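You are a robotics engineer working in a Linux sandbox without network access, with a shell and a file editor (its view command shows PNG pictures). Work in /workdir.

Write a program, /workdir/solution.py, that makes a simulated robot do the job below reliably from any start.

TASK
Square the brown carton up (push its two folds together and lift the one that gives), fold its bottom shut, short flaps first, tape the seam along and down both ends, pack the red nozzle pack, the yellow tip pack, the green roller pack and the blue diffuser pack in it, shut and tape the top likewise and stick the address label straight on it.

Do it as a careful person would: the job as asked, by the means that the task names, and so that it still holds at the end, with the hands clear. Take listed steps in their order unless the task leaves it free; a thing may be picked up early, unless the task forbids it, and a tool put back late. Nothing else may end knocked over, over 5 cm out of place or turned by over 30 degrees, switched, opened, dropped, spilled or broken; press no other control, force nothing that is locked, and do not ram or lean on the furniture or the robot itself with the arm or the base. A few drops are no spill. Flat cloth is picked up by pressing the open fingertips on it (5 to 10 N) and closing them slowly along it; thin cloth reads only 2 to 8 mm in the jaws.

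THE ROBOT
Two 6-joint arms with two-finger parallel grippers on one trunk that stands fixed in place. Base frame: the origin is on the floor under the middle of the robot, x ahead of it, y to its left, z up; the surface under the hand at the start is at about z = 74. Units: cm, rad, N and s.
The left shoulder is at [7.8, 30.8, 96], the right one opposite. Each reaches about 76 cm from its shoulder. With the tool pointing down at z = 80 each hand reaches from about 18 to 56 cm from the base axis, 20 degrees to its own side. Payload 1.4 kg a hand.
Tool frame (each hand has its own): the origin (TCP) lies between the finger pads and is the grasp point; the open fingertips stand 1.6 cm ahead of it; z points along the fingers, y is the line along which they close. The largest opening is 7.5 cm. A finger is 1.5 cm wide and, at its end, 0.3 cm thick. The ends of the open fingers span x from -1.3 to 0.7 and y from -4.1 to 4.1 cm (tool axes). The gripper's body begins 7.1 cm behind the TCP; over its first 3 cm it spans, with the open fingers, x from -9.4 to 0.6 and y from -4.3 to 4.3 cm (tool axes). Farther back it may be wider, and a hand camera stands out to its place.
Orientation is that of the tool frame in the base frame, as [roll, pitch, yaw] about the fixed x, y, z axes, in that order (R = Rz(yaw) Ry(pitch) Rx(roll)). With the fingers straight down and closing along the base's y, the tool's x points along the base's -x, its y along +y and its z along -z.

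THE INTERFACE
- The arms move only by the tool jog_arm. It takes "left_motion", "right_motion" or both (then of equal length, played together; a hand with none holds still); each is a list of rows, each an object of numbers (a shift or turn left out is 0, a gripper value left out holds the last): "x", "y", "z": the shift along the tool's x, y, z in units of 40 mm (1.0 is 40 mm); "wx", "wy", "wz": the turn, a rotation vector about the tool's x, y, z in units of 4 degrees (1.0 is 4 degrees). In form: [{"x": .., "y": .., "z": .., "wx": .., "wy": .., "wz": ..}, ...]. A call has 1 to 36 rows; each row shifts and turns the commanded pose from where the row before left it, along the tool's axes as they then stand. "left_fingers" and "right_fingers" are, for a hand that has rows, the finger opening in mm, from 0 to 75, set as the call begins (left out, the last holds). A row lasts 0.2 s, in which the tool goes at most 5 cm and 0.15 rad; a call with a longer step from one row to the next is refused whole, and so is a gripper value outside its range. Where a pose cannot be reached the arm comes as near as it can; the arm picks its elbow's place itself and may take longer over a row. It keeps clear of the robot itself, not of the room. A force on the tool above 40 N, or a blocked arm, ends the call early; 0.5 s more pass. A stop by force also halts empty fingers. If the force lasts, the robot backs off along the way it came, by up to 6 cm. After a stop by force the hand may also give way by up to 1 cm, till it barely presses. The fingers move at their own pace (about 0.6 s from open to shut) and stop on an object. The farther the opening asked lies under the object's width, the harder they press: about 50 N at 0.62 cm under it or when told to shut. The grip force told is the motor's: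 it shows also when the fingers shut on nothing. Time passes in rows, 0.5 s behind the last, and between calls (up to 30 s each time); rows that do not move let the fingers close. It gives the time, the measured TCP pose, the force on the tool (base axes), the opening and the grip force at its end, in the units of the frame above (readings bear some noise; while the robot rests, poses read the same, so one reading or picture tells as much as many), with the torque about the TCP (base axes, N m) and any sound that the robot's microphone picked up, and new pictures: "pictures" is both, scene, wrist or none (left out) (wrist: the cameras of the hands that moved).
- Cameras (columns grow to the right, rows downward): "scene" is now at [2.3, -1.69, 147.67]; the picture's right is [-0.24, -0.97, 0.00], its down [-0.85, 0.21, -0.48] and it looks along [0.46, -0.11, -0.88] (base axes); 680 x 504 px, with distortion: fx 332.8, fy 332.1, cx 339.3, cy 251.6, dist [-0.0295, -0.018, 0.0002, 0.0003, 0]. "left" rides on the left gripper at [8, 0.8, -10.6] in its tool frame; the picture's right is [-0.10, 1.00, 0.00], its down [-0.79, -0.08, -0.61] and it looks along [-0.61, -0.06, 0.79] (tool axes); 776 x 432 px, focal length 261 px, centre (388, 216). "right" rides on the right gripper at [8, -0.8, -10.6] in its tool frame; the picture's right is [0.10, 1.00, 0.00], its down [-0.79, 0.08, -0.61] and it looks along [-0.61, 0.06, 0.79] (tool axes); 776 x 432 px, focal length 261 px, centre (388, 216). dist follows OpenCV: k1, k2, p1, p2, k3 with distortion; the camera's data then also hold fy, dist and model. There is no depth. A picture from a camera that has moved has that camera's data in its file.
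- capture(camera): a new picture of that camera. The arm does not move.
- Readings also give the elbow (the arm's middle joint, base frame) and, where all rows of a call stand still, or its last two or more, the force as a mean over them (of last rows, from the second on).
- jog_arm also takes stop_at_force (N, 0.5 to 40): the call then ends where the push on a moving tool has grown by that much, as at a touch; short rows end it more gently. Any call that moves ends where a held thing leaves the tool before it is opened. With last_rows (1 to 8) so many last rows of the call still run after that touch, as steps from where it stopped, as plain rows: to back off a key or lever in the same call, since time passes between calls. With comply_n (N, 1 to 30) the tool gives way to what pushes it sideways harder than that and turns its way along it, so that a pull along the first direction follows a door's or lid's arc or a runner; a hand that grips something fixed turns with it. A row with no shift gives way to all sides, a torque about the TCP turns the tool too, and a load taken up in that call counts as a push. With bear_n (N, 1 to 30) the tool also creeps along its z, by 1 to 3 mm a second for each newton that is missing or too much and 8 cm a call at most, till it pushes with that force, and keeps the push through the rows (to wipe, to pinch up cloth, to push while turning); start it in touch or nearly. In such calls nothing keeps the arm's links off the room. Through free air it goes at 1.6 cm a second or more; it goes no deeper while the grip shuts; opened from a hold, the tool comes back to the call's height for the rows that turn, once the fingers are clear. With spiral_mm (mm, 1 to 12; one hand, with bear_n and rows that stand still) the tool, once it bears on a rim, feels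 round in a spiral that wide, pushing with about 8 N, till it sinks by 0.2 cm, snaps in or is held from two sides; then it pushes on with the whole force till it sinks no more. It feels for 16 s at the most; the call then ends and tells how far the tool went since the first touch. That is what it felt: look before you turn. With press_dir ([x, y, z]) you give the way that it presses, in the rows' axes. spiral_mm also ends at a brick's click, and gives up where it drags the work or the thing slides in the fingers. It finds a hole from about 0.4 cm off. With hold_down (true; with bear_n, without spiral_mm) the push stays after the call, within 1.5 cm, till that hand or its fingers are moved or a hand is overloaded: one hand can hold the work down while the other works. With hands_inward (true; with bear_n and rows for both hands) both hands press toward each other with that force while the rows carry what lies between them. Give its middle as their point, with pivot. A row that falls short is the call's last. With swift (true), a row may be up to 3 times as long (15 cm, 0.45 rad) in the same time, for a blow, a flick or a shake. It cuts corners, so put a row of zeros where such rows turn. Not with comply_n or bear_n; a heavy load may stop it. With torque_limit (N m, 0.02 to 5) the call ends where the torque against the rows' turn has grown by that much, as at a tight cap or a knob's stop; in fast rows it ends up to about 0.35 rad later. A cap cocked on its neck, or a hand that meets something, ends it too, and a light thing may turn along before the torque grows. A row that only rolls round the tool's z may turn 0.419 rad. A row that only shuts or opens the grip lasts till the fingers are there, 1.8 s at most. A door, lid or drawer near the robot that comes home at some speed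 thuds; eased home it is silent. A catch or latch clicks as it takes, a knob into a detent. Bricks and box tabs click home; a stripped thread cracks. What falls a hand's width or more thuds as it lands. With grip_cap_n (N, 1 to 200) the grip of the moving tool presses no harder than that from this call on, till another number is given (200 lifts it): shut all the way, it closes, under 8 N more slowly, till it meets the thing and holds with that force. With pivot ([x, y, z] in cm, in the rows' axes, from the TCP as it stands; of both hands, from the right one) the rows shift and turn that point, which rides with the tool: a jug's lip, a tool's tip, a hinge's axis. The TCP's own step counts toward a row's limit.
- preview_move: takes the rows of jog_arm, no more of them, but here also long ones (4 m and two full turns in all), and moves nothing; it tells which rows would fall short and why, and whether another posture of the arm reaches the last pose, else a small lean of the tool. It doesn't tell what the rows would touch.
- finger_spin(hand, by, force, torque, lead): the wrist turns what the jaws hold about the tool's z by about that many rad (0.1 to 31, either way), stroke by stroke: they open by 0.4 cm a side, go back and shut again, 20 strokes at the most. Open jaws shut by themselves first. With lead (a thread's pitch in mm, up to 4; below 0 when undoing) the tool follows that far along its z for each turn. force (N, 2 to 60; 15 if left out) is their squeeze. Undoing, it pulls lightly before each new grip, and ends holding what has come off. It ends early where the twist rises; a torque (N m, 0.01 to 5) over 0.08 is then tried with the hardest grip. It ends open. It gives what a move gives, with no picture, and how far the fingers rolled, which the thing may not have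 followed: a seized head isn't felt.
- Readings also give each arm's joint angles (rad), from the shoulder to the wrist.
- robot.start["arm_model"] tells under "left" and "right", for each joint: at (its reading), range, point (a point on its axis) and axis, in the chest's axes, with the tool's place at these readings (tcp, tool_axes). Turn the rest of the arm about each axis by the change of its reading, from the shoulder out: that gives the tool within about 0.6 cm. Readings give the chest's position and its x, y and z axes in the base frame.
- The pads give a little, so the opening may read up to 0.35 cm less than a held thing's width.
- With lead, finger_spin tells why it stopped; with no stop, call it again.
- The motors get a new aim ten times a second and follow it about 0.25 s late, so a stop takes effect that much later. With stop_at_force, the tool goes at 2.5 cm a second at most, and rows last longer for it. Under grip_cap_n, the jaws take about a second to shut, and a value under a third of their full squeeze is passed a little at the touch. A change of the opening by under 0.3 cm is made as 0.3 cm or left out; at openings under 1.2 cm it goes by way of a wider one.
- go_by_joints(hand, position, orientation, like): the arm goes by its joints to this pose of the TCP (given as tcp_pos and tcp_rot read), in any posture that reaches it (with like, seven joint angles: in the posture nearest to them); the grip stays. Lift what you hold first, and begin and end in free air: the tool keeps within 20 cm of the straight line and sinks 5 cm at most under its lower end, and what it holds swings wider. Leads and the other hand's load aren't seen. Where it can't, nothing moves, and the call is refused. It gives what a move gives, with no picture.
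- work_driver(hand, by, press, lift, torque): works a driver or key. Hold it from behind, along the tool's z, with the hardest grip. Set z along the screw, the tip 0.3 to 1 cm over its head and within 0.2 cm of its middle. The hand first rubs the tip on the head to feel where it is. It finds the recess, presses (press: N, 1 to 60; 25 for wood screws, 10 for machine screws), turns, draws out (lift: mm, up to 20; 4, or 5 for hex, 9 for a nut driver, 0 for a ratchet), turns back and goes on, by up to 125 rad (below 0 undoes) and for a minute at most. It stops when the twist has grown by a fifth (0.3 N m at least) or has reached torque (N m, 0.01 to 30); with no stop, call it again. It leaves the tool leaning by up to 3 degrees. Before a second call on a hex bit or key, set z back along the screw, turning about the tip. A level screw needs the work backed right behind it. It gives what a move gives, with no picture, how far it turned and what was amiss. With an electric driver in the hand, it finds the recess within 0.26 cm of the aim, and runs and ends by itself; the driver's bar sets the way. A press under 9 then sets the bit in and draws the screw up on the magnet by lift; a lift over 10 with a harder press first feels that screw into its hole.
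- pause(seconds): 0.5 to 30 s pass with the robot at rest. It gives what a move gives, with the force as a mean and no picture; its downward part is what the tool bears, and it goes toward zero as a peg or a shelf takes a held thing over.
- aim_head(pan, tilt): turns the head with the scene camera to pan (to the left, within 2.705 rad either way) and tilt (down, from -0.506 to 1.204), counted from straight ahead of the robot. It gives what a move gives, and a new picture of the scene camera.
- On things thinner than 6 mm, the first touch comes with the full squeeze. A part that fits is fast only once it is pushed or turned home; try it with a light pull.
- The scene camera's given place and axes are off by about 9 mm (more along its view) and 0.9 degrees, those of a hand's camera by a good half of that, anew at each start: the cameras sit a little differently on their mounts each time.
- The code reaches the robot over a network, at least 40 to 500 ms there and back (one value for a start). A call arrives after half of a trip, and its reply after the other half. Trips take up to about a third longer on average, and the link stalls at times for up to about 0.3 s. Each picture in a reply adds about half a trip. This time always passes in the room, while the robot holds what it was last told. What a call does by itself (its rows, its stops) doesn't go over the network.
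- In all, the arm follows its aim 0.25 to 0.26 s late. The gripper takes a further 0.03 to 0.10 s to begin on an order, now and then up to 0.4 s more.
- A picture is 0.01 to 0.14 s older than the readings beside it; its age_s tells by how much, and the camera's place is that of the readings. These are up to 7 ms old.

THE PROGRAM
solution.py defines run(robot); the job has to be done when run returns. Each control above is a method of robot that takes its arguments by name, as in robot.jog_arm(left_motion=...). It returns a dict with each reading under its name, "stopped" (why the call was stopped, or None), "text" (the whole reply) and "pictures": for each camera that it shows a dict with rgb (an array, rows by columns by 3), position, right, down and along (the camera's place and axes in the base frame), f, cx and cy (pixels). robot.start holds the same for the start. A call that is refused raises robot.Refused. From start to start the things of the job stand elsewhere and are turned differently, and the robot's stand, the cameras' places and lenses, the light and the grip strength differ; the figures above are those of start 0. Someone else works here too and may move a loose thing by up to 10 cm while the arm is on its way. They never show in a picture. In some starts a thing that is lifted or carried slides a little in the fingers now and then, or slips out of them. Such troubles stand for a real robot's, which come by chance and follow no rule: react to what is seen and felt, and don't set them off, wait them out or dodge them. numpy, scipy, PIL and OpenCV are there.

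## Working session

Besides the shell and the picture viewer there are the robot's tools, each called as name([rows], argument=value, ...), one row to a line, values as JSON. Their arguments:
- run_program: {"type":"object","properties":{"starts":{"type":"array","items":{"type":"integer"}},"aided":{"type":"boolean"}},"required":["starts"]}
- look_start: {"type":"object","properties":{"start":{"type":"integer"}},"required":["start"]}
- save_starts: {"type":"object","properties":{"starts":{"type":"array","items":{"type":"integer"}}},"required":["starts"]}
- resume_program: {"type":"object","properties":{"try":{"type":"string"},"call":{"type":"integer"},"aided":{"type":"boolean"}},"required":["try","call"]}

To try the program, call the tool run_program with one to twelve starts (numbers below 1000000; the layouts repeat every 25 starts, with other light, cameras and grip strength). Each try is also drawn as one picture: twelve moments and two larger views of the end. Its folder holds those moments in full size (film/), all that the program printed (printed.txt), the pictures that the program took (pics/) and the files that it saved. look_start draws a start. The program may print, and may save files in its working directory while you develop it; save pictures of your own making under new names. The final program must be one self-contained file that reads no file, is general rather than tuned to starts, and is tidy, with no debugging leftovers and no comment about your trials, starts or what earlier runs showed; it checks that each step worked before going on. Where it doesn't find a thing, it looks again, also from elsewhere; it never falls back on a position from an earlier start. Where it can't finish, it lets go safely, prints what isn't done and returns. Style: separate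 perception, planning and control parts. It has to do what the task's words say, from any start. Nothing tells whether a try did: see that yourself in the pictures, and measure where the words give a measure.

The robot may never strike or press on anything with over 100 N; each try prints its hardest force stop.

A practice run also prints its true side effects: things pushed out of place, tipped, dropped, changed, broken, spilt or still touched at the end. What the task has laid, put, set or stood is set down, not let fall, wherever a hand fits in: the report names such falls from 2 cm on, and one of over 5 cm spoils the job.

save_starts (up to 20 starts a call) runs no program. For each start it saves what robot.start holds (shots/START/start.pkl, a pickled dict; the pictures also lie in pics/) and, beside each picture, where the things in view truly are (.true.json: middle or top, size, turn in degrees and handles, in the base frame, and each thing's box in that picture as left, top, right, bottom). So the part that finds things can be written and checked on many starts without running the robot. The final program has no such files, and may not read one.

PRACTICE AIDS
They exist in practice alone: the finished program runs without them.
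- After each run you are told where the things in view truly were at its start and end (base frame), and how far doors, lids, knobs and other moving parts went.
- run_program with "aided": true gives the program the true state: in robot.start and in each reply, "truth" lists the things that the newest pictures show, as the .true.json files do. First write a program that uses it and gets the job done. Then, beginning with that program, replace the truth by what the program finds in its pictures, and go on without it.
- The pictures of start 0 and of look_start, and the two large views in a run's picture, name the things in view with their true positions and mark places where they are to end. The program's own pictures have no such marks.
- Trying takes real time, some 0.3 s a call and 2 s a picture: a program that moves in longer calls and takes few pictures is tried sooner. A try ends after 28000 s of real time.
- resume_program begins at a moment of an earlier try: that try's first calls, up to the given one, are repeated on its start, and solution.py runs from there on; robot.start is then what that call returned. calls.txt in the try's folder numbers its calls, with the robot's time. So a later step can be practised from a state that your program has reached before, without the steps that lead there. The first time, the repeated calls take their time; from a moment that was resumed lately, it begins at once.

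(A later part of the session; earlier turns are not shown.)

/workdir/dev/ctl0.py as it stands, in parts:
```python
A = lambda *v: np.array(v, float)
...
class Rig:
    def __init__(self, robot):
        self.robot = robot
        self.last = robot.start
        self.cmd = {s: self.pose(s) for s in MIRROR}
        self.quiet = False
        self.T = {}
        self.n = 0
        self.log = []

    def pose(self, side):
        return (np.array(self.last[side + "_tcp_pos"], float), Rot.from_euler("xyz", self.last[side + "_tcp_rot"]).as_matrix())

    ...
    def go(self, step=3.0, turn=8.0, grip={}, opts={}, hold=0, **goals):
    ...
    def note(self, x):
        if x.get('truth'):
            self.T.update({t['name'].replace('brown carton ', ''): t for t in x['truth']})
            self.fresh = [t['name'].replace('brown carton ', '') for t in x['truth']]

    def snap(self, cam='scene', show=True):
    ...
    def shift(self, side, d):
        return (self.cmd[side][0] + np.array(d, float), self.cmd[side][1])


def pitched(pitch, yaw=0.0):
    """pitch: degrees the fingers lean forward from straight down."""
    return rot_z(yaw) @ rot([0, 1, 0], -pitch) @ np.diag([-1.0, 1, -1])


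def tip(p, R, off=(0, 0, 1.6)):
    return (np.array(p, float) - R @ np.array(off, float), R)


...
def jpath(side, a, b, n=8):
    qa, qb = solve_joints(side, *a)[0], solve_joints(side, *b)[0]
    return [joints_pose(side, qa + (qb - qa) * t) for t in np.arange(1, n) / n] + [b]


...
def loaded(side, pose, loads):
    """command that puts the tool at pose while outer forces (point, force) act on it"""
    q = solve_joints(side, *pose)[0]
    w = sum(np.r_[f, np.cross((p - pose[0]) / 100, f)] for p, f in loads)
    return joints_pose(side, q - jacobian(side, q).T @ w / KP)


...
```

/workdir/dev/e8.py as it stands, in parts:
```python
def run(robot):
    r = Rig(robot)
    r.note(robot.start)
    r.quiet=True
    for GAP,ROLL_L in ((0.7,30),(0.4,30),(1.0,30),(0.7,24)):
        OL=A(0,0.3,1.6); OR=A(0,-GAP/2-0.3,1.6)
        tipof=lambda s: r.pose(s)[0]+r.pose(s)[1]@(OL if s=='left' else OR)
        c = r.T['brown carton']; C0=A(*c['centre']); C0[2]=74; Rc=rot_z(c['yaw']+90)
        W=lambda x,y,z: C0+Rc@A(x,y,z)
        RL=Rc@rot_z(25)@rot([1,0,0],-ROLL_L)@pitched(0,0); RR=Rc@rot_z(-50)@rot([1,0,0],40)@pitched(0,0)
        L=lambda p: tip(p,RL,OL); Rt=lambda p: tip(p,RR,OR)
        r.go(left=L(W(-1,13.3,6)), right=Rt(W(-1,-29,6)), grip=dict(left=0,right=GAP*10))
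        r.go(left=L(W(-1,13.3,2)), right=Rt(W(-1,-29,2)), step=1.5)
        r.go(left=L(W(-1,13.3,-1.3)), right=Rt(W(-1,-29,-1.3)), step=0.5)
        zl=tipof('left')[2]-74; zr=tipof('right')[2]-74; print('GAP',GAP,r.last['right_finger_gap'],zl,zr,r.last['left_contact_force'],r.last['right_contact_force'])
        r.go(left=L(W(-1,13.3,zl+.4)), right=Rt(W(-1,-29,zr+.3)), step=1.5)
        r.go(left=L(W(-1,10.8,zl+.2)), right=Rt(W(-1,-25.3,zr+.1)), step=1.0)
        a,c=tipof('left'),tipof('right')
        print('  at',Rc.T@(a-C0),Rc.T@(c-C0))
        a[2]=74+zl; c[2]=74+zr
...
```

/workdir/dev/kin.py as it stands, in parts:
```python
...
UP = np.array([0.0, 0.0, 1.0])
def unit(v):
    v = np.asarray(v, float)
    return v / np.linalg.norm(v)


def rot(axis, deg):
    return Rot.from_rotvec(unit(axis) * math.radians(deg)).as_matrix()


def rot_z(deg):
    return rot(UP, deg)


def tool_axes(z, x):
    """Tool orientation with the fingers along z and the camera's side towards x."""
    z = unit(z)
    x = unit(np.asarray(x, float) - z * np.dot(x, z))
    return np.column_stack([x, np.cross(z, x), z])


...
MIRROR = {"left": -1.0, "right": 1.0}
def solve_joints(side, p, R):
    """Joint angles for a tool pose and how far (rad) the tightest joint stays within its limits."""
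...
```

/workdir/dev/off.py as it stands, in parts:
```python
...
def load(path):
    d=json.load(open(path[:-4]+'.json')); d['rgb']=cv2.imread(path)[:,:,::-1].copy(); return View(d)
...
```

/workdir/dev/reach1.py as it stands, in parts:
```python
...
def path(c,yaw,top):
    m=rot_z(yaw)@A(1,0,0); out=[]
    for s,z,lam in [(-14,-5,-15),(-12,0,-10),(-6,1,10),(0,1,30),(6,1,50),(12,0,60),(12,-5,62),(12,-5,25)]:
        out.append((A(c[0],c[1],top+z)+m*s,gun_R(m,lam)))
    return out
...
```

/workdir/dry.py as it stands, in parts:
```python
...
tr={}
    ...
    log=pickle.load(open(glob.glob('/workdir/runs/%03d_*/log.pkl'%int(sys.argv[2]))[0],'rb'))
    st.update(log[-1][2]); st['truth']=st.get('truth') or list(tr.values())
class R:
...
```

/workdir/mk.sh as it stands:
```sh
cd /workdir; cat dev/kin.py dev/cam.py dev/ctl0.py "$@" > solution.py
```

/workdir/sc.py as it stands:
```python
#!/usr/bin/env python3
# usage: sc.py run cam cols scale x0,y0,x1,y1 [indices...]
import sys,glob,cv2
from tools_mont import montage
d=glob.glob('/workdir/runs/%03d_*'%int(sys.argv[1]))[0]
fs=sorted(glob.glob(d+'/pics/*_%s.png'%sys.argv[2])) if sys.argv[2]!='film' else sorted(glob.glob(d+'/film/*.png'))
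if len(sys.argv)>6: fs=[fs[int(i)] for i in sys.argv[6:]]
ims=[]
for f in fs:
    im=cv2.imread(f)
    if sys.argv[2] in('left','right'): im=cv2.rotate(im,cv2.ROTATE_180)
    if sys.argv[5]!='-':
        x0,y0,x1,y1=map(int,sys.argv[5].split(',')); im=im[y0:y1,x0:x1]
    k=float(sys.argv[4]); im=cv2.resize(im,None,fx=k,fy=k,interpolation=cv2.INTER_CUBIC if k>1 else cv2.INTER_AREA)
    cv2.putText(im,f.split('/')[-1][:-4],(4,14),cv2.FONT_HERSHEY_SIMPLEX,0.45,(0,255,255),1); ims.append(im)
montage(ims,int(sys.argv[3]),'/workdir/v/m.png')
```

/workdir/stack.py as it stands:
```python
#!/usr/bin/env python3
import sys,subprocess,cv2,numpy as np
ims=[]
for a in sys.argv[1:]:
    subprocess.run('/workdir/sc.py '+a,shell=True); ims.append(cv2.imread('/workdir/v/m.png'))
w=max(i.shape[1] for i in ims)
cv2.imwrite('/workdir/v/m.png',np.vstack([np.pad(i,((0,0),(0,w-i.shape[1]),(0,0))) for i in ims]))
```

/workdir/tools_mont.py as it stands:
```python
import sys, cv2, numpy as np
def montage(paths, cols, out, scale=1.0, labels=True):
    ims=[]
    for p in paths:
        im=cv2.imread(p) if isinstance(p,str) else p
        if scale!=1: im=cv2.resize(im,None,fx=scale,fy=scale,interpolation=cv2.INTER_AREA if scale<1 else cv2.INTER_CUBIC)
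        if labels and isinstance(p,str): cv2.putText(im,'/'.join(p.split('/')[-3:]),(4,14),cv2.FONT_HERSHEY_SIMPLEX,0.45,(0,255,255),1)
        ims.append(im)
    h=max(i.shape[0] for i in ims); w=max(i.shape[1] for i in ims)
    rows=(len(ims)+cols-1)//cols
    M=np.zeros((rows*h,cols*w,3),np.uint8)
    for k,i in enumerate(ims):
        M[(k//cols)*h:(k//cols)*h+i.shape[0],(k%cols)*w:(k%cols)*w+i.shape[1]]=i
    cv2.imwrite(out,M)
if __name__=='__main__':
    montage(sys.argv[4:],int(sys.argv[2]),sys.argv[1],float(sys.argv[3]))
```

View /workdir/v/m.png

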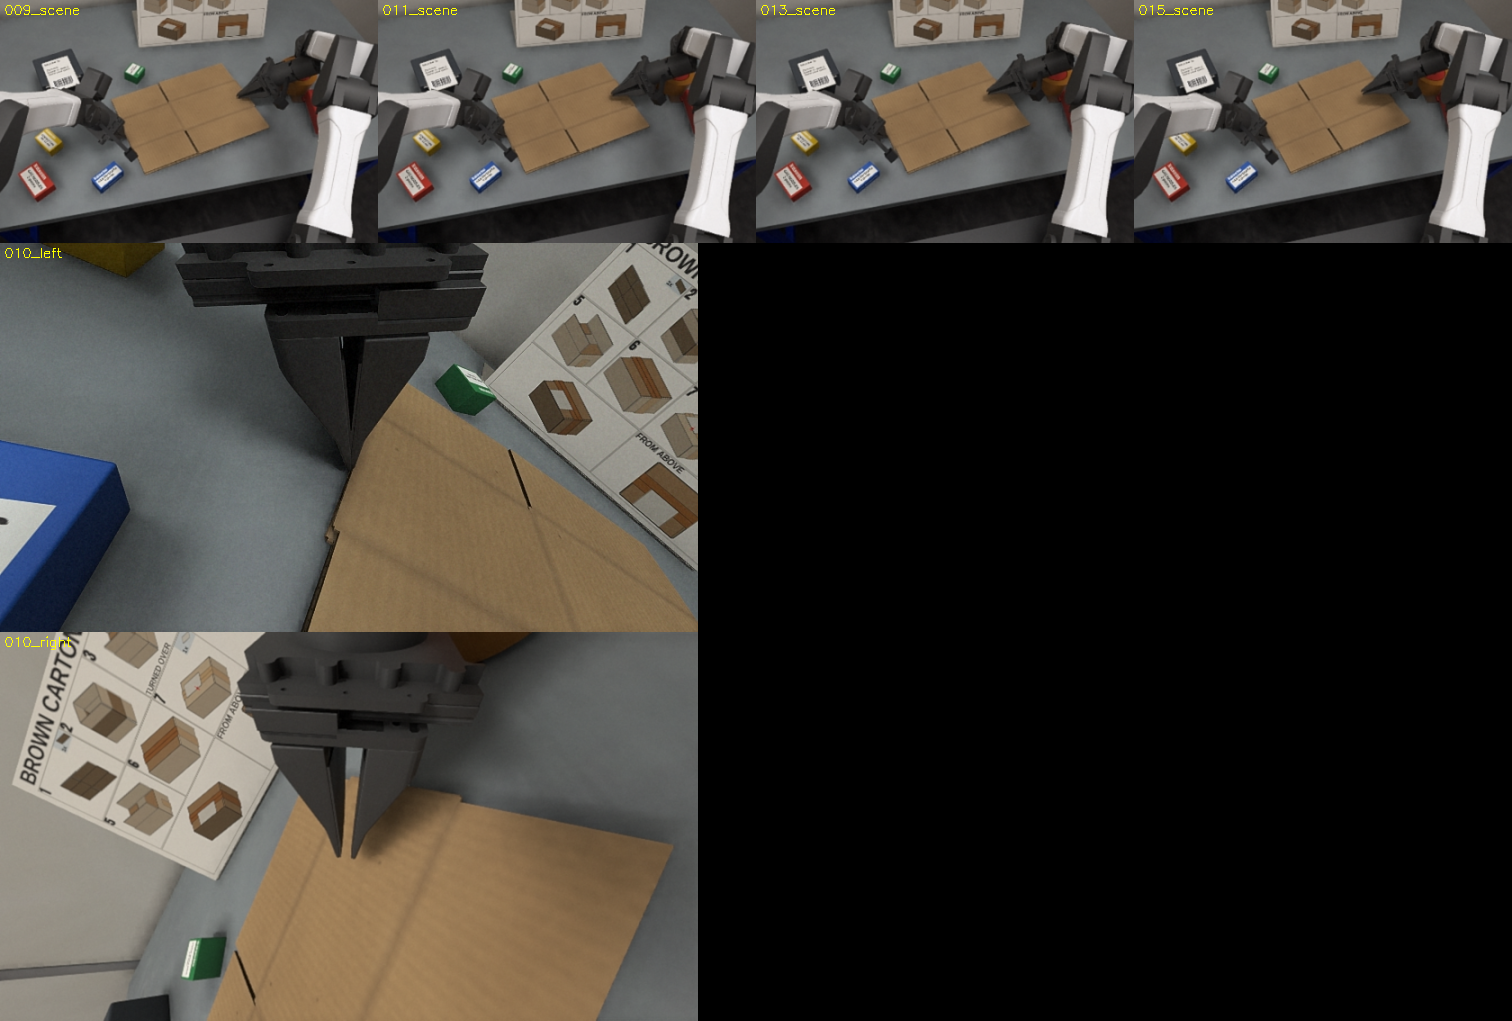

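```bash
cd /workdir; ls -l --time-style=full-iso runs/023_start14 | head -12; python3 - <<'E'
import pickle
st=pickle.load(open('shots/5/start.pkl','rb'))
print(st.keys()); print(st['text'][:1500])
E
grep -h -i -E "reach|short" runs/*/printed.txt | sort | uniq -c | sort -rn | grep -v '!!' | head
```

```text
total 1500
-rw-r--r-- 1 agent agent    1574 1970-01-01 00:00:00.000000000 +0000 calls.txt
drwxr-xr-x 2 agent agent    4096 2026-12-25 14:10:15.332493355 +0000 film
-rw-r--r-- 1 agent agent 1245204 1970-01-01 00:00:00.000000000 +0000 film.png
-rw-r--r-- 1 agent agent  253609 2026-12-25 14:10:04.722554768 +0000 log.pkl
drwxr-xr-x 2 agent agent    4096 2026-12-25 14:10:05.819416622 +0000 pics
-rw-r--r-- 1 agent agent    5332 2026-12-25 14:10:05.868492956 +0000 printed.txt
-rw-r--r-- 1 agent agent   11992 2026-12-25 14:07:56.510445603 +0000 solution.py
dict_keys(['stopped', 'text', 'time_s', 'left_tcp_pos', 'left_tcp_rot', 'left_contact_force', 'left_wrist_torque', 'left_finger_gap', 'left_grasp_force', 'left_joint angles', 'left_elbow', 'right_tcp_pos', 'right_tcp_rot', 'right_contact_force', 'right_wrist_torque', 'right_finger_gap', 'right_grasp_force', 'right_joint angles', 'right_elbow', 'chest position', 'chest axes', 'head pan, tilt', 'pictures', 'arm_model'])
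time_s: 0.0
left_tcp_pos: [31.11, 54.08, 95.47]
left_tcp_rot: [3.128, 0.0, -3.14]
left_contact_force: [0.1, -0.4, 0.2]
left_wrist_torque: [-0.01, -0.03, -0.01]
left_finger_gap: 7.51
left_grasp_force: 0.1
left_joint angles: [-0.681, 0.415, 0.0, 1.422, 1.295, 1.581, -0.679]
left_elbow: [15.78, 37.99, 120.2]
right_tcp_pos: [30.99, -12.23, 95.55]
right_tcp_rot: [3.138, -0.002, -3.141]
right_contact_force: [-0.2, 0.2, -0.3]
right_wrist_torque: [0.0, -0.04, 0.01]
right_finger_gap: 7.51
right_grasp_force: 0.0
right_joint angles: [0.543, 0.276, 0.0, 1.607, 1.257, 1.567, 0.541]
right_elbow: [13.91, -25.29, 121.39]
chest position: [-0.0, -0.02, 96.01]
chest axes: [[1.0, 0.0, 0.0], [0.0, 1.0, 0.0], [0.0, 0.0, 1.0]]
head pan, tilt: [0.127, 0.995]
```

```bash
cd /workdir && cat >> dev/ctl0.py <<'E'


def pose_error(goal, now):
    return goal[0] - now[0], Rot.from_matrix(goal[1] @ now[1].T).as_rotvec()


def settle(r, tol=0.2, tries=3, grip={}, **goals):
    for k in range(tries):
        new = {}
        for s, g in goals.items():
            dp, dw = pose_error(g, r.pose(s))
            if np.linalg.norm(dp) > tol:
                new[s] = (r.cmd[s][0] + dp, Rot.from_rotvec(dw * 0.7).as_matrix() @ r.cmd[s][1])
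        if not new:
            return
        r.go(step=1.0, turn=3, **new)


def travel(r, grip={}, n=10, **goals):
    r.go(grip=grip, step=4.5, **{s: jpath(s, r.cmd[s], g, n) for s, g in goals.items()})


def margin(side, *poses):
    return min(solve_joints(side, *p)[1] for p in poses)


def pack_R(side, p, yaw, square=False, lift=7):
    best = None
    for k in range(0, 360, 90 if square else 180):
        for pitch in range(-30, 46, 5):
            R = pitched(pitch, yaw + k)
            m = min(0.2, margin(side, (p, R), (p + UP * lift, R))) - abs(pitch) * 0.002
            if best is None or m > best[0]:
                best = (m, R, pitch)
    return best[1], best[2]


def move_pack(r, name, xy, side='left'):
    t = r.T[name]; p = A(*t['centre']); p[2] = 76.4
    R, pitch = pack_R(side, p, t['yaw'], 'green' in name)
    travel(r, grip={side: 75}, **{side: (p + UP * 7, R)})
    r.go(step=2, **{side: (p + UP * 3.5, R)}); settle(r, **{side: (p + UP * 3.5, R)})
    r.go(step=1, **{side: r.shift(side, (0, 0, -3.5))})
    r.go(grip={side: 0}, hold=4, opts=dict(grip_cap_n=15), **{side: r.cmd[side]})
    r.go(step=2, **{side: (p + UP * 7, R)})
    q = A(xy[0], xy[1], 76.4); R2 = pitched(pitch, xy[2])
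    travel(r, **{side: (q + UP * 7, R2)})
    r.go(step=1.2, **{side: (q - UP * 0.3, R2)})
    r.go(grip={side: 75}, hold=2, opts=dict(grip_cap_n=200), **{side: r.cmd[side]})
    r.go(step=2, **{side: (q + UP * 7, R2)})
E
cat > dev/p5.py <<'E'
def run(robot):
    r = Rig(robot); r.note(robot.start); r.quiet=True
    move_pack(r,'blue diffuser pack',(56,45,0))
    move_pack(r,'red nozzle pack',(46,45,0))
    move_pack(r,'green roller pack',(36,45,0))
    move_pack(r,'yellow tip pack',(56,34,0))
    c = r.T['brown carton']; C0=A(*c['centre']); C0[2]=74; Rc=rot_z(c['yaw']+90)
    R=pitched(5,0)
    p=C0+Rc@A(0,-7.5,1)
    r.quiet=False
    travel(r,left=(A(35,35,95),pitched(10,0)),right=tip(p+UP*6,R),grip=dict(right=75))
    r.go(right=tip(p-UP*1.2,R),step=1)
    r.go(right=tip(A(44,-6,73.8),pitched(5,6)),step=1.5)
    r.go(right=tip(r.pose('right')[0]+UP*6,R),step=1.5)
    r.snap()
E
./mk.sh dev/p5.py && ./dry.py 5 | grep '!!'
```

```text
!! unreachable left 19 20 -0.33 [-0.27  1.36  0.24  1.54  1.57 -0.27]
!! unreachable left 0 7 -0.31 [-0.27  1.38  0.24  1.52  1.57 -0.27]
!! unreachable left 0 3 -0.25 [-0.27  1.5   0.24  1.41  1.57 -0.27]
!! unreachable left 3 4 -0.33 [-0.27  1.36  0.24  1.54  1.57 -0.27]
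!! unreachable left 0 20 -0.16 [-0.24  1.36  0.24  1.54  1.57 -0.32]
!! unreachable left 19 20 -0.18 [-0.07  1.36  0.24  1.54  1.57 -0.07]
!! unreachable left 0 7 -0.16 [-0.07  1.38  0.24  1.53  1.57 -0.07]
!! unreachable left 0 3 -0.09 [-0.07  1.49  0.24  1.41  1.57 -0.07]
!! unreachable left 3 4 -0.18 [-0.07  1.36  0.24  1.54  1.57 -0.07]
```

```bash
cd /workdir && python3 - <<'E'
s=open('dev/ctl0.py').read()
s=s.replace("def pack_R(side, p, yaw, square=False, lift=7):","def pack_R(side, p, yaw, q, qyaw, square=False, lift=7):")
s=s.replace("margin(side, (p, R), (p + UP * lift, R))","margin(side, (p, R), (p + UP * lift, R), (q + UP * lift, pitched(pitch, qyaw)))")
s=s.replace("pack_R(side, p, t['yaw'], 'green' in name)","pack_R(side, p, t['yaw'], A(xy[0], xy[1], 76.4), xy[2], 'green' in name)")
open('dev/ctl0.py','w').write(s)
E
./mk.sh dev/p5.py && ./dry.py 5 | grep '!!'
```

```text
(no output)
```

run_program(starts=[5], aided=true)

```text
start 5: the program ran to its end; ended at 92 s after 43 calls; force stops 0; side effects: none; picture: runs/024_start5/film.png
truly, at the start (base frame, cm): brown carton middle [43.0, -13.4, 74.2], turned -96.0 degrees; red nozzle pack middle [39.0, 21.1, 75.5], turned -96.0 degrees; brown carton inside top [38.5, -13.0, 81.8], turned -96.0 degrees; yellow tip pack middle [34.0, 10.4, 75.4], turned -117.0 degrees; green roller pack middle [51.1, 8.7, 75.6], turned 92.0 degrees; blue diffuser pack middle [47.7, 25.8, 75.5], turned -115.0 degrees; address label middle [67.2, 13.6, 81.5], turned -99.0 degrees; brown carton left bottom flap middle [34.9, -9.1, 74.8], turned to 0.0 degrees (shut 90.0, open 0.0); brown carton front bottom flap middle [34.1, -12.5, 74.2], turned to 0.0 degrees (shut 90.0, open 0.0);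 brown carton left wall middle [43.3, -9.9, 74.8], turned to 2.0 degrees (shut 90.0, open 0.0); brown carton back bottom flap middle [32.7, -27.5, 75.1], turned to 0.0 degrees (shut 90.0, open 0.0); brown carton back wall middle [41.5, -28.3, 75.1], turned to 178.0 degrees (shut 90.0, open 0.0); brown carton left top flap middle [51.8, -10.7, 74.8], turned to 0.0 degrees (shut 90.0, open 0.0); brown carton front top flap middle [51.8, -14.3, 74.2], turned to 0.0 degrees (shut 90.0, open 0.0); brown carton back top flap middle [50.4, -29.2, 75.1], turned to 0.0 degrees (shut 90.0, open 0.0); red tape gun middle [56.8, -42.5, 76.9], turned 15.0 degrees
truly, at the end (base frame, cm): brown carton middle [45.0, -0.4, 74.2], turned -103.0 degrees; red nozzle pack middle [46.7, 44.9, 75.5], turned 2.0 degrees; brown carton inside top [40.6, 0.6, 81.8], turned -103.0 degrees; yellow tip pack middle [56.4, 33.8, 75.4], turned 4.0 degrees; green roller pack middle [36.5, 44.6, 75.6], turned -177.0 degrees; blue diffuser pack middle [55.5, 44.7, 75.5], turned -175.0 degrees; address label middle [67.2, 13.6, 81.5], turned -99.0 degrees; brown carton back wall middle [41.6, -15.0, 75.1], turned to 178.0 degrees (shut 90.0, open 0.0); brown carton left wall middle [45.8, 3.1, 74.8], turned to 2.0 degrees (shut 90.0, open 0.0); brown carton front top flap middle [53.6, -2.4, 74.2], turned to 0.0 degrees (shut 90.0, open 0.0); brown carton front bottom flap middle [36.3, 1.6, 74.2], turned to 0.1 degrees (shut 90.0, open 0.0); brown carton back top flap middle [50.2, -17.0, 75.1], turned to 0.0 degrees (shut 90.0, open 0.0); brown carton back bottom flap middle [32.9, -13.0, 75.1], turned to 0.0 degrees (shut 90.0, open 0.0); brown carton left top flap middle [54.0, 1.1, 74.8], turned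 to 0.0 degrees (shut 90.0, open 0.0); brown carton left bottom flap middle [37.5, 5.0, 74.8], turned to 0.0 degrees (shut 90.0, open 0.0); label feeder middle [69.8, 13.2, 77.7], turned -99.0 degrees
truly, parts that move: brown carton left bottom flap turns from 90 (shut) to 0 (open) degrees: 0 at the start, 0 to 0 on the way, 0 at the end; brown carton front bottom flap turns from 90 (shut) to 0 (open) degrees: 0 at the start, 0 to 0.1 on the way, 0.1 at the end; brown carton left wall turns from 90 (shut) to 0 (open) degrees: 2 at the start, 2 to 2 on the way, 2 at the end; brown carton back bottom flap turns from 90 (shut) to 0 (open) degrees: 0 at the start, 0 to 0 on the way, 0 at the end; brown carton back wall turns from 90 (shut) to 0 (open) degrees: 178 at the start, 178 to 178 on the way, 178 at the end; brown carton left top flap turns from 90 (shut) to 0 (open) degrees: 0 at the start, 0 to 0 on the way, 0 at the end; brown carton front top flap turns from 90 (shut) to 0 (open) degrees: 0 at the start, 0 to 0 on the way, 0 at the end; brown carton back top flap turns from 90 (shut) to 0 (open) degrees: 0 at the start, 0 to 0 on the way, 0 at the end
#39 l [35. 35. 95.] e [-0.21  0.02 -0.31] [ 0.  -0.1  0.2] F [2.4, 0.7, 1.3] g 7.51  
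#39 r [ 42.1 -20.9  82.6] e [0.06 0.14 0.32] [ 0.2 -0.4 -0.1] F [0.1, 0.4, 0.4] g 7.51  
#40 r [ 42.1 -20.9  75.4] e [ 0.11 -0.01  1.36] [ 0.2 -0.4 -0.1] F [-2.4, -0.7, 7.2] g 7.51  
#41 r [43.9 -6.  75.4] e [ 0.17 -0.6   1.51] [-0.2 -0.3 -0.1] F [-4.1, -5.1, 5.1] g 7.47  
#42 r [43.9 -6.6 84.5] e [-0.01 -0.07 -0.47] [-0.1  0.1  0.2] F [-0.7, -0.3, -1.1] g 7.51  
   #43 ([45.0, -0.4, 74.2], -103.0, 0) {'baw': 178.0, 'lw': 2.0, 'ftf': 0.0, 'fbof': 0.1, 'batf': 0.0, 'babof': 0.0, 'ltf': 0.0, 'lbof': 0.0}
```

```bash
cd /workdir && python3 - <<'E'
s=open('dev/e8.py').read()
s=s.replace("    r.note(robot.start)\n","    r.note(robot.start); r.snap()\n")
s=s.replace("rot_z(25)@rot([1,0,0],-ROLL_L)","rot_z(25)@rot([1,0,0],-ROLL_L)").replace("rot_z(-50)@rot([1,0,0],40)","rot_z(-25)@rot([1,0,0],40)")
s=s.replace("r.go(left=L(W(-1,13.3,6)), right=Rt(W(-1,-29,6)), grip=dict(left=0,right=GAP*10))","travel(r,left=L(W(-1,13.3,6)), right=Rt(W(-1,-29,6)), grip=dict(left=0,right=GAP*10))")
open('dev/e8.py','w').write(s)
s=open('dry.py').read()
s=s.replace("    st.update(log[-1][2]); st['truth']=st.get('truth') or list(tr.values())","""    k=int(sys.argv[3]) if len(sys.argv)>3 else 10**9
    for n,_,x in log:
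        if n<=k:
            st.update(x)
    import re
    d=glob.glob('/workdir/runs/%03d_*/'%int(sys.argv[2]))[0]
    if os.path.exists(d+'truth.pkl'):
        for n,T in pickle.load(open(d+'truth.pkl','rb')):
            if n<=k+1: tr.update({t['name']:t for t in T})
    if os.environ.get('CARTON'):
        x,y,yaw=map(float,os.environ['CARTON'].split(',')); tr['brown carton'].update(centre=[x,y,74.2],yaw=yaw)
    st['truth']=list(tr.values())""")
open('dry.py','w').write(s)
s=open('dev/ctl0.py').read()
s=s.replace("""            self.fresh = [""","""            self.tlog.append((self.n, x['truth']))
            import pickle
            pickle.dump(self.tlog, open('truth.pkl', 'wb'))
            self.fresh = [""").replace("        self.log = []\n","        self.log = []\n        self.tlog = []\n")
open('dev/ctl0.py','w').write(s)
E
./mk.sh dev/e8.py && CARTON=45,-0.4,-103 ./dry.py 5 24 | grep '!!'
```

```text
(no output)
```

resume_program(try="024_start5", call=42, aided=true)

```text
start 5: the program ran to its end; ended at 162 s after 65 calls; force stops 0; side effects: none; picture: runs/025_start5/film.png
truly, at the start (base frame, cm): brown carton middle [43.0, -13.4, 74.2], turned -96.0 degrees; red nozzle pack middle [39.0, 21.1, 75.5], turned -96.0 degrees; brown carton inside top [38.5, -13.0, 81.8], turned -96.0 degrees; yellow tip pack middle [34.0, 10.4, 75.4], turned -117.0 degrees; green roller pack middle [51.1, 8.7, 75.6], turned 92.0 degrees; blue diffuser pack middle [47.7, 25.8, 75.5], turned -115.0 degrees; address label middle [67.2, 13.6, 81.5], turned -99.0 degrees; brown carton left bottom flap middle [34.9, -9.1, 74.8], turned to 0.0 degrees (shut 90.0, open 0.0); brown carton front bottom flap middle [34.1, -12.5, 74.2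], turned to 0.0 degrees (shut 90.0, open 0.0); brown carton left wall middle [43.3, -9.9, 74.8], turned to 2.0 degrees (shut 90.0, open 0.0); brown carton back bottom flap middle [32.7, -27.5, 75.1], turned to 0.0 degrees (shut 90.0, open 0.0); brown carton back wall middle [41.5, -28.3, 75.1], turned to 178.0 degrees (shut 90.0, open 0.0); brown carton left top flap middle [51.8, -10.7, 74.8], turned to 0.0 degrees (shut 90.0, open 0.0); brown carton front top flap middle [51.8, -14.3, 74.2], turned to 0.0 degrees (shut 90.0, open 0.0); brown carton back top flap middle [50.4, -29.2, 75.1], turned to 0.0 degrees (shut 90.0, open 0.0); red tape gun middle [56.8, -42.5, 76.9], turned 15.0 degrees
truly, at the end (base frame, cm): brown carton middle [45.0, 1.4, 74.2], turned -106.0 degrees; red nozzle pack middle [46.7, 44.9, 75.5], turned 2.0 degrees; brown carton inside top [40.8, 2.7, 81.8], turned -106.0 degrees; yellow tip pack middle [56.4, 33.8, 75.4], turned 4.0 degrees; green roller pack middle [36.5, 44.6, 75.6], turned -177.0 degrees; address label middle [67.2, 13.6, 81.5], turned -99.0 degrees; brown carton left wall middle [46.0, 4.8, 74.8], turned to 2.0 degrees (shut 90.0, open 0.0); brown carton right wall middle [39.8, -16.4, 74.4], turned to 2.0 degrees (shut 90.0, open 0.0); brown carton left bottom flap middle [37.9, 7.2, 74.8], turned to 0.0 degrees (shut 90.0, open 0.0); brown carton right bottom flap middle [31.6, -13.9, 74.4], turned to -0.0 degrees (shut 90.0, open 0.0); brown carton left top flap middle [54.2, 2.4, 74.8], turned to 0.0 degrees (shut 90.0, open 0.0); brown carton back wall middle [40.8, -13.0, 75.1], turned to 178.0 degrees (shut 90.0, open 0.0); brown carton front bottom flap middle [36.5, 3.9, 74.2], turned to 0.4 degrees (shut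 90.0, open 0.0); brown carton back bottom flap middle [32.3, -10.4, 75.1], turned to 0.0 degrees (shut 90.0, open 0.0); brown carton front top flap middle [53.5, -1.1, 74.2], turned to 0.1 degrees (shut 90.0, open 0.0); brown carton back top flap middle [49.3, -15.5, 75.1], turned to 0.0 degrees (shut 90.0, open 0.0)
truly, parts that move: brown carton left bottom flap turns from 90 (shut) to 0 (open) degrees: 0 at the start, 0 to 0 on the way, 0 at the end; brown carton front bottom flap turns from 90 (shut) to 0 (open) degrees: 0 at the start, 0 to 0.4 on the way, 0.4 at the end; brown carton left wall turns from 90 (shut) to 0 (open) degrees: 2 at the start, 2 to 16.2 on the way, 2 at the end; brown carton back bottom flap turns from 90 (shut) to 0 (open) degrees: 0 at the start, 0 to 0 on the way, 0 at the end; brown carton back wall turns from 90 (shut) to 0 (open) degrees: 178 at the start, 163.8 to 178 on the way, 178 at the end; brown carton left top flap turns from 90 (shut) to 0 (open) degrees: 0 at the start, 0 to 0 on the way, 0 at the end; brown carton front top flap turns from 90 (shut) to 0 (open) degrees: 0 at the start, 0 to 0.1 on the way, 0.1 at the end; brown carton back top flap turns from 90 (shut) to 0 (open) degrees: 0 at the start, 0 to 0 on the way, 0 at the end
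2.6] 1 None
  # 14 13 lw 2.0 tilt 5 L [-0.09 -0.16  0.11] [2.4, 7.7, 6.4] 1 R [-0.23  0.61  0.61] [-3.7, -8.6, -0.1] 2 None
  # 16 16 lw 16.2 tilt 0 L [-0.1  -0.22  0.11] [1.2, 10.8, 7.3] 1 R [-0.27  1.08  0.86] [-3.2, -12.4, 2.2] 3 None
   #19 ([44.9, 0.1, 74.2], -104.0, 0) {'lw': 2.0, 'rw': 2.0, 'lbof': 0.0, 'rbof': -0.0, 'ltf': 0.0, 'baw': 178.0, 'fbof': 0.1, 'babof': 0.0, 'ftf': 0.1}
GAP 0.4 0.48 -0.21126114484769687 -0.07266180789657994 [-1.9, 0.8, 3.9] [-4.6, -4.1, 10.1]
  at [-1.04 11.78  0.07] [ -0.86 -26.17   0.16]
  # 26 4 lw 2.0 tilt 0 L [-0.09  0.05  0.11] [-1.3, 3.2, 5.7] 0 R [-0.15  0.03  0.26] [-1.9, -0.4, 1.2] 1 None
  # 28 7 lw 5.4 tilt 0 L [-0.09 -0.04  0.12] [-2.0, 4.9, 6.5] 0 R [-0.35  0.26  0.46] [-0.8, -4.9, -1.4] 1 None
  # 30 10 lw 10.4 tilt 1 L [-0.11 -0.13  0.16] [3.1, 6.1, 6.4] 0 R [-0.29  0.54  0.5 ] [-1.1, -7.6, -1.7] 2 None
   #33 ([45.0, 0.6, 74.2], -105.0, 0) {'lw': 2.0, 'rw': 2.0, 'lbof': 0.0, 'rbof': -0.0, 'ltf': 0.0, 'baw': 178.0, 'fbof': 0.1, 'babof': 0.0, 'ftf': 0.1}
GAP 1.0 0.96 -0.2418059322286581 -0.10144137012989063 [0.3, 1.2, 3.8] [-2.6, -1.4, 6.1]
  at [-0.87 11.49  0.07] [ -0.51 -25.96   0.37]
  # 40 4 lw 2.0 tilt 0 L [-0.11  0.05  0.14] [-1.5, 3.1, 7.6] 1 R [0.03 0.06 0.48] [-1.1, -3.2, 2.4] 0 None
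  # 42 7 lw 4.5 tilt 0 L [-0.09 -0.05  0.16] [2.1, 4.5, 6.1] 1 R [-0.17  0.2   0.45] [-0.6, -4.7, -2.6] 1 None
  # 44 10 lw 8.9 tilt 1 L [-0.12 -0.16  0.2 ] [5.8, 7.3, 6.0] 1 R [-0.27  0.47  0.52] [-4.5, -8.1, 1.4] 1 None
  # 46 13 lw 14.0 tilt 0 L [-0.14 -0.2   0.21] [3.4, 7.1, 6.4] 1 R [-0.25  0.75  0.69] [-5.5, -10.3, 1.7] 2 None
   #49 ([45.0, 0.9, 74.2], -106.0, 0) {'lw': 2.0, 'rw': 2.0, 'lbof': 0.0, 'rbof': -0.0, 'ltf': 0.0, 'baw': 178.0, 'fbof': 0.1, 'babof': 0.0, 'ftf': 0.1}
GAP 0.7 0.63 -0.18150282325719047 -0.15094448926913628 [-3.5, 0.7, 4.0] [-3.0, -2.8, 9.2]
  at [-1.16 11.76 -0.06] [ -0.79 -26.4   -0.01]
  # 56 4 lw 2.1 tilt 1 L [-0.06  0.01  0.  ] [1.8, 3.0, 6.1] 1 R [-0.46  0.15  0.09] [-1.9, -1.7, 0.3] 1 None
  # 58 7 lw 4.5 tilt 1 L [-0.12 -0.07  0.05] [3.6, 4.8, 5.8] 1 R [-0.1   0.22  0.37] [-1.9, -4.8, -1.1] 1 None
  # 60 10 lw 8.6 tilt 2 L [-0.11 -0.15  0.08] [1.7, 7.6, 7.0] 1 R [-0.23  0.5   0.53] [-1.5, -7.3, -0.6] 1 None
  # 62 13 lw 14.9 tilt 1 L [-0.13 -0.24  0.08] [2.5, 7.7, 6.9] 1 R [-0.25  0.87  0.8 ] [-4.3, -9.1, 0.0] 3 None
   #65 ([45.0, 1.4, 74.2], -106.0, 0) {'lw': 2.0, 'rw': 2.0, 'lbof': 0.0, 'rbof': -0.0, 'ltf': 0.0, 'baw': 178.0, 'fbof': 0.4, 'babof': 0.0, 'ftf': 0.1, 'batf': 0.0}
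```

```bash
cd /workdir && head -8 runs/025_start5/printed.txt | cut -c1-150; cat > dev/reach3.py <<'E'
from off import *
exec(open('/workdir/dev/ctl0.py').read())
def sq(side,psi,rho,cam,yaw=0):
    m=MIRROR[side]; d=rot([0,1,0],-psi)@A(0,0,-1); s=A(0,m,0); l=math.radians(rho)
    z=d*math.cos(l)+s*math.sin(l); x=(-s*math.cos(l)+d*math.sin(l))*cam
    return rot_z(yaw)@tool_axes(z,x)
if __name__=='__main__':
  for cam in (1,-1):
   for rho in (50,60,70):
    for yc in (0,-12,-24):
      out=''
      for psi,z in ((90,82),(75,82),(60,82),(45,90),(0,87),(-15,87),(-30,87),(0,80),(90,87)):
        ok=[x for x in range(25,70) if all(margin(s,tip(A(x,yc-MIRROR[s]*11.3,z),sq(s,psi,rho,cam)))>0.04 for s in MIRROR)]
        out+=' %d/%d:%-6s'%(psi,z,'%d-%d'%(ok[0],ok[-1]) if ok else '-')
      print(cam,rho,yc,out)
E
cd dev; python3 reach3.py
```

```text
   #1 ([45.0, -0.4, 74.2], -103.0, 0) {'baw': 178.0, 'lw': 2.0, 'ftf': 0.0, 'fbof': 0.1, 'batf': 0.0, 'babof': 0.0, 'ltf': 0.0, 'lbof': 0.0}
GAP 0.7 0.63 -0.2345413346002374 -0.09394898946457886 [-5.5, 0.8, 4.8] [-2.3, -1.5, 5.5]
  at [-1.17 11.65 -0.1 ] [ -1.01 -26.5    0.05]
  # 8 4 lw 2.0 tilt 0 L [-0.06  0.07  0.02] [0.8, 2.9, 8.2] 1 R [-0.36  0.11  0.14] [-0.8, -2.0, -0.2] 1 None
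  # 10 7 lw 2.0 tilt 1 L [-0.07 -0.01  0.05] [0.8, 3.8, 6.3] 1 R [-0.46  0.33  0.18] [-1.0, -5.8, -3.2] 1 None
  # 12 10 lw 2.0 tilt 4 L [-0.08 -0.08  0.11] [4.6, 6.9, 4.8] 1 R [-0.21  0.47  0.38] [-0.2, -10.1, -2.6] 1 None
  # 14 13 lw 2.0 tilt 5 L [-0.09 -0.16  0.11] [2.4, 7.7, 6.4] 1 R [-0.23  0.61  0.61] [-3.7, -8.6, -0.1] 2 None
  # 16 16 lw 16.2 tilt 0 L [-0.1  -0.22  0.11] [1.2, 10.8, 7.3] 1 R [-0.27  1.08  0.86] [-3.2, -12.4, 2.2] 3 None
1 50 0  90/82:63-69  75/82:53-69  60/82:41-69  45/90:28-69  0/87:25-58  -15/87:25-52  -30/87:25-43  0/80:25-59  90/87:60-69 
1 50 -12  90/82:63-69  75/82:49-69  60/82:36-69  45/90:31-69  0/87:25-55  -15/87:25-45  -30/87:25-33  0/80:25-57  90/87:60-69 
1 50 -24  90/82:60-69  75/82:54-69  60/82:63-69  45/90:-      0/87:-      -15/87:-      -30/87:-      0/80:-      90/87:57-69 
1 60 0  90/82:61-69  75/82:52-69  60/82:41-69  45/90:30-69  0/87:25-58  -15/87:25-53  -30/87:25-46  0/80:25-59  90/87:58-69 
1 60 -12  90/82:61-69  75/82:49-69  60/82:42-69  45/90:44-69  0/87:35-53  -15/87:28-42  -30/87:25-30  0/80:35-56  90/87:58-69 
1 60 -24  90/82:59-69  75/82:-      60/82:-      45/90:-      0/87:-      -15/87:-      -30/87:-      0/80:-      90/87:59-69 
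1 70 0  90/82:58-69  75/82:50-69  60/82:40-69  45/90:30-69  0/87:25-59  -15/87:25-54  -30/87:25-48  0/80:25-60  90/87:56-69 
1 70 -12  90/82:58-69  75/82:54-69  60/82:64-69  45/90:-      0/87:-      -15/87:-      -30/87:-      0/80:-      90/87:55-69 
1 70 -24  90/82:-      75/82:-      60/82:-      45/90:-      0/87:-      -15/87:-      -30/87:-      0/80:-      90/87:-     
-1 50 0  90/82:56-69  75/82:47-69  60/82:37-69  45/90:28-69  0/87:25-58  -15/87:25-54  -30/87:25-47  0/80:25-59  90/87:54-69 
-1 50 -12  90/82:55-69  75/82:46-69  60/82:37-69  45/90:33-67  0/87:51-55  -15/87:-      -30/87:-      0/80:51-56  90/87:52-69 
-1 50 -24  90/82:50-66  75/82:38-67  60/82:29-65  45/90:50-61  0/87:-      -15/87:-      -30/87:-      0/80:-      90/87:47-68 
-1 60 0  90/82:53-69  75/82:44-69  60/82:35-69  45/90:27-68  0/87:25-59  -15/87:25-55  -30/87:25-49  0/80:25-59  90/87:51-69 
-1 60 -12  90/82:52-68  75/82:45-68  60/82:38-67  45/90:32-64  0/87:-      -15/87:-      -30/87:-      0/80:-      90/87:49-69 
-1 60 -24  90/82:60-64  75/82:39-62  60/82:31-58  45/90:53-55  0/87:-      -15/87:-      -30/87:-      0/80:-      90/87:60-65 
-1 70 0  90/82:50-66  75/82:42-67  60/82:33-66  45/90:25-65  0/87:25-59  -15/87:25-56  -30/87:25-52  0/80:25-58  90/87:48-67 
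-1 70 -12  90/82:51-65  75/82:43-65  60/82:39-62  45/90:36-60  0/87:-      -15/87:-      -30/87:-      0/80:-      90/87:51-66 
-1 70 -24  90/82:-      75/82:-      60/82:-      45/90:-      0/87:-      -15/87:-      -30/87:-      0/80:-      90/87:-     
```

```bash
cd /workdir && ./stack.py "25 left 4 2.2 310,180,470,310 0 1 2 3" "25 right 4 2.2 310,180,470,310 0 1 2 3"; ls runs/025_start5/pics | grep -c left
```

```text
8
```

View /workdir/v/m.png

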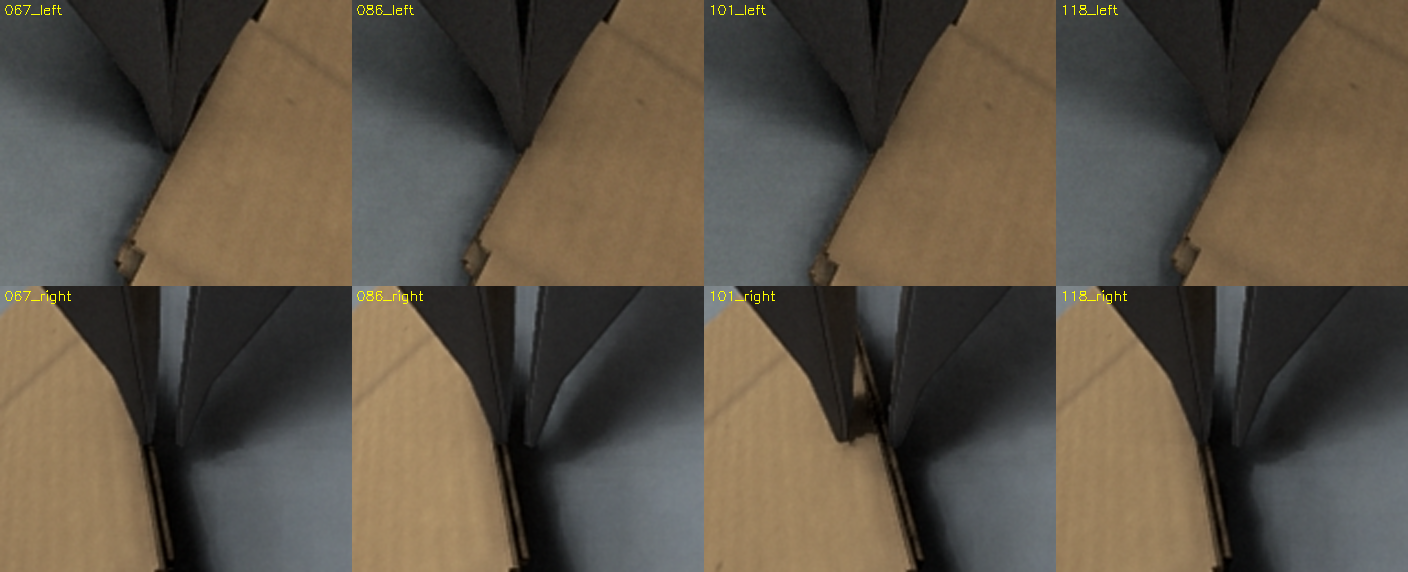

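```bash
cd /workdir && cat > dev/e10.py <<'E'
def run(robot):
    r = Rig(robot)
    r.note(robot.start); r.snap()
    r.quiet=True
    GAP=0.5
    OL=A(0,0.3,1.6); OR=A(0,-GAP/2-0.3,1.6)
    tipof=lambda s: r.pose(s)[0]+r.pose(s)[1]@(OL if s=='left' else OR)
    c = r.T['brown carton']; C0=A(*c['centre']); C0[2]=74; Rc=rot_z(c['yaw']+90)
    W=lambda x,y,z: C0+Rc@A(x,y,z)
    RL=lambda roll: Rc@rot_z(25)@rot([1,0,0],-roll)@pitched(0,0); RR=Rc@rot_z(-25)@rot([1,0,0],40)@pitched(0,0)
    L=lambda p,roll=28: tip(p,RL(roll),OL); Rt=lambda p: tip(p,RR,OR)
    travel(r,left=L(W(-0.5,13.3,6)), right=Rt(W(-0.5,-29,6)), grip=dict(left=0,right=GAP*10))
    r.go(left=L(W(-.5,13.3,2)), right=Rt(W(-.5,-29,2)), step=1.5)
    r.go(left=L(W(-.5,13.3,-1.3)), right=Rt(W(-.5,-29,-1.3)), step=0.5)
    zl=tipof('left')[2]-74; zr=tipof('right')[2]-74
    r.go(left=L(W(-.5,13.3,zl+.4)), right=Rt(W(-.5,-29,zr+.3)), step=1.5)
    r.go(left=L(W(-.5,10.8,zl+.2)), right=Rt(W(-.5,-25.3,zr+.1)), step=1.0)
    a,c=tipof('left'),tipof('right')
    a[2]=74+zl; c[2]=74+zr
    d=Rc@A(0,1,0)
    def show(tag,cc):
        x=r.snap(show=False); t=r.T['brown carton']
        print('  #',r.n,tag,'lw',r.T['left wall']['now'],r.T['back wall']['now'],'tilt',t['tilt'],Rc.T@(A(*t['centre'])-C0),t['yaw'],'L',Rc.T@(tipof('left')-a),r.last['left_contact_force'],'R',Rc.T@(tipof('right')-cc),r.last['right_contact_force'],r.last['stopped'])
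    for F,up in ((4,0),(7,1.5),(10,3),(13,4),(16,4.5),(19,4.5)):
        cc=c+UP*up
        r.go(left=loaded('left',L(a),[(a,d*F*0.7+UP*7)]),right=loaded('right',Rt(cc),[(cc,-d*F+UP*(F*up/37+(up==0)*2))]), step=0.8,turn=2)
        show(F,cc)
        if r.T['left wall']['now']>10 or r.last['stopped']: break
    def arc(th,rad=15):
        t=math.radians(th); return c+d*(15-rad*math.cos(t))+UP*(rad*math.sin(t)-0.5)
    def at(th,F,down=0):
        cc=arc(th); return loaded('right',Rt(cc),[(cc,unit(cc-a)*F+UP*down)])
    r.go(left=loaded('left',L(a),[(a,d*3+UP*7)]),right=[at(20,7),at(30,5)],step=1,turn=3); show(30,arc(30))
    r.go(left=[loaded('left',L(a,k),[(a,d*2+UP*6)]) for k in (28,32,36,40)],right=[at(t,3) for t in (40,50,60,70)],step=1.2,turn=3); show(70,arc(70))
    r.go(left=[loaded('left',L(a,k),[(a,d*2+UP*6)]) for k in (44,48,50)],right=[at(t,2) for t in (80,90,100)],step=1.2,turn=3); show(100,arc(100))
    r.go(right=[at(t,1.5,1) for t in (110,)],step=1.2,turn=3); show(110,arc(110))
    r.go(left=[L(a+d*k+UP*0.4,50) for k in (2,5,7)],right=[at(t,0.5,2) for t in (117,125,133)],step=1.2,turn=3); show(133,arc(133))
    r.go(right=[at(t,0,1) for t in (125,115,105)],step=1.2,turn=3); show(105,arc(105))
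    r.go(right=[Rt(arc(95,15.3)),Rt(arc(85,15.5)),Rt(arc(75,16)),Rt(arc(70,19))],step=1.2,turn=3); show(0,arc(70,19))
E
./mk.sh dev/e10.py && CARTON=45,-0.4,-103 ./dry.py 5 24 | grep '!!'
```

```text
(no output)
```

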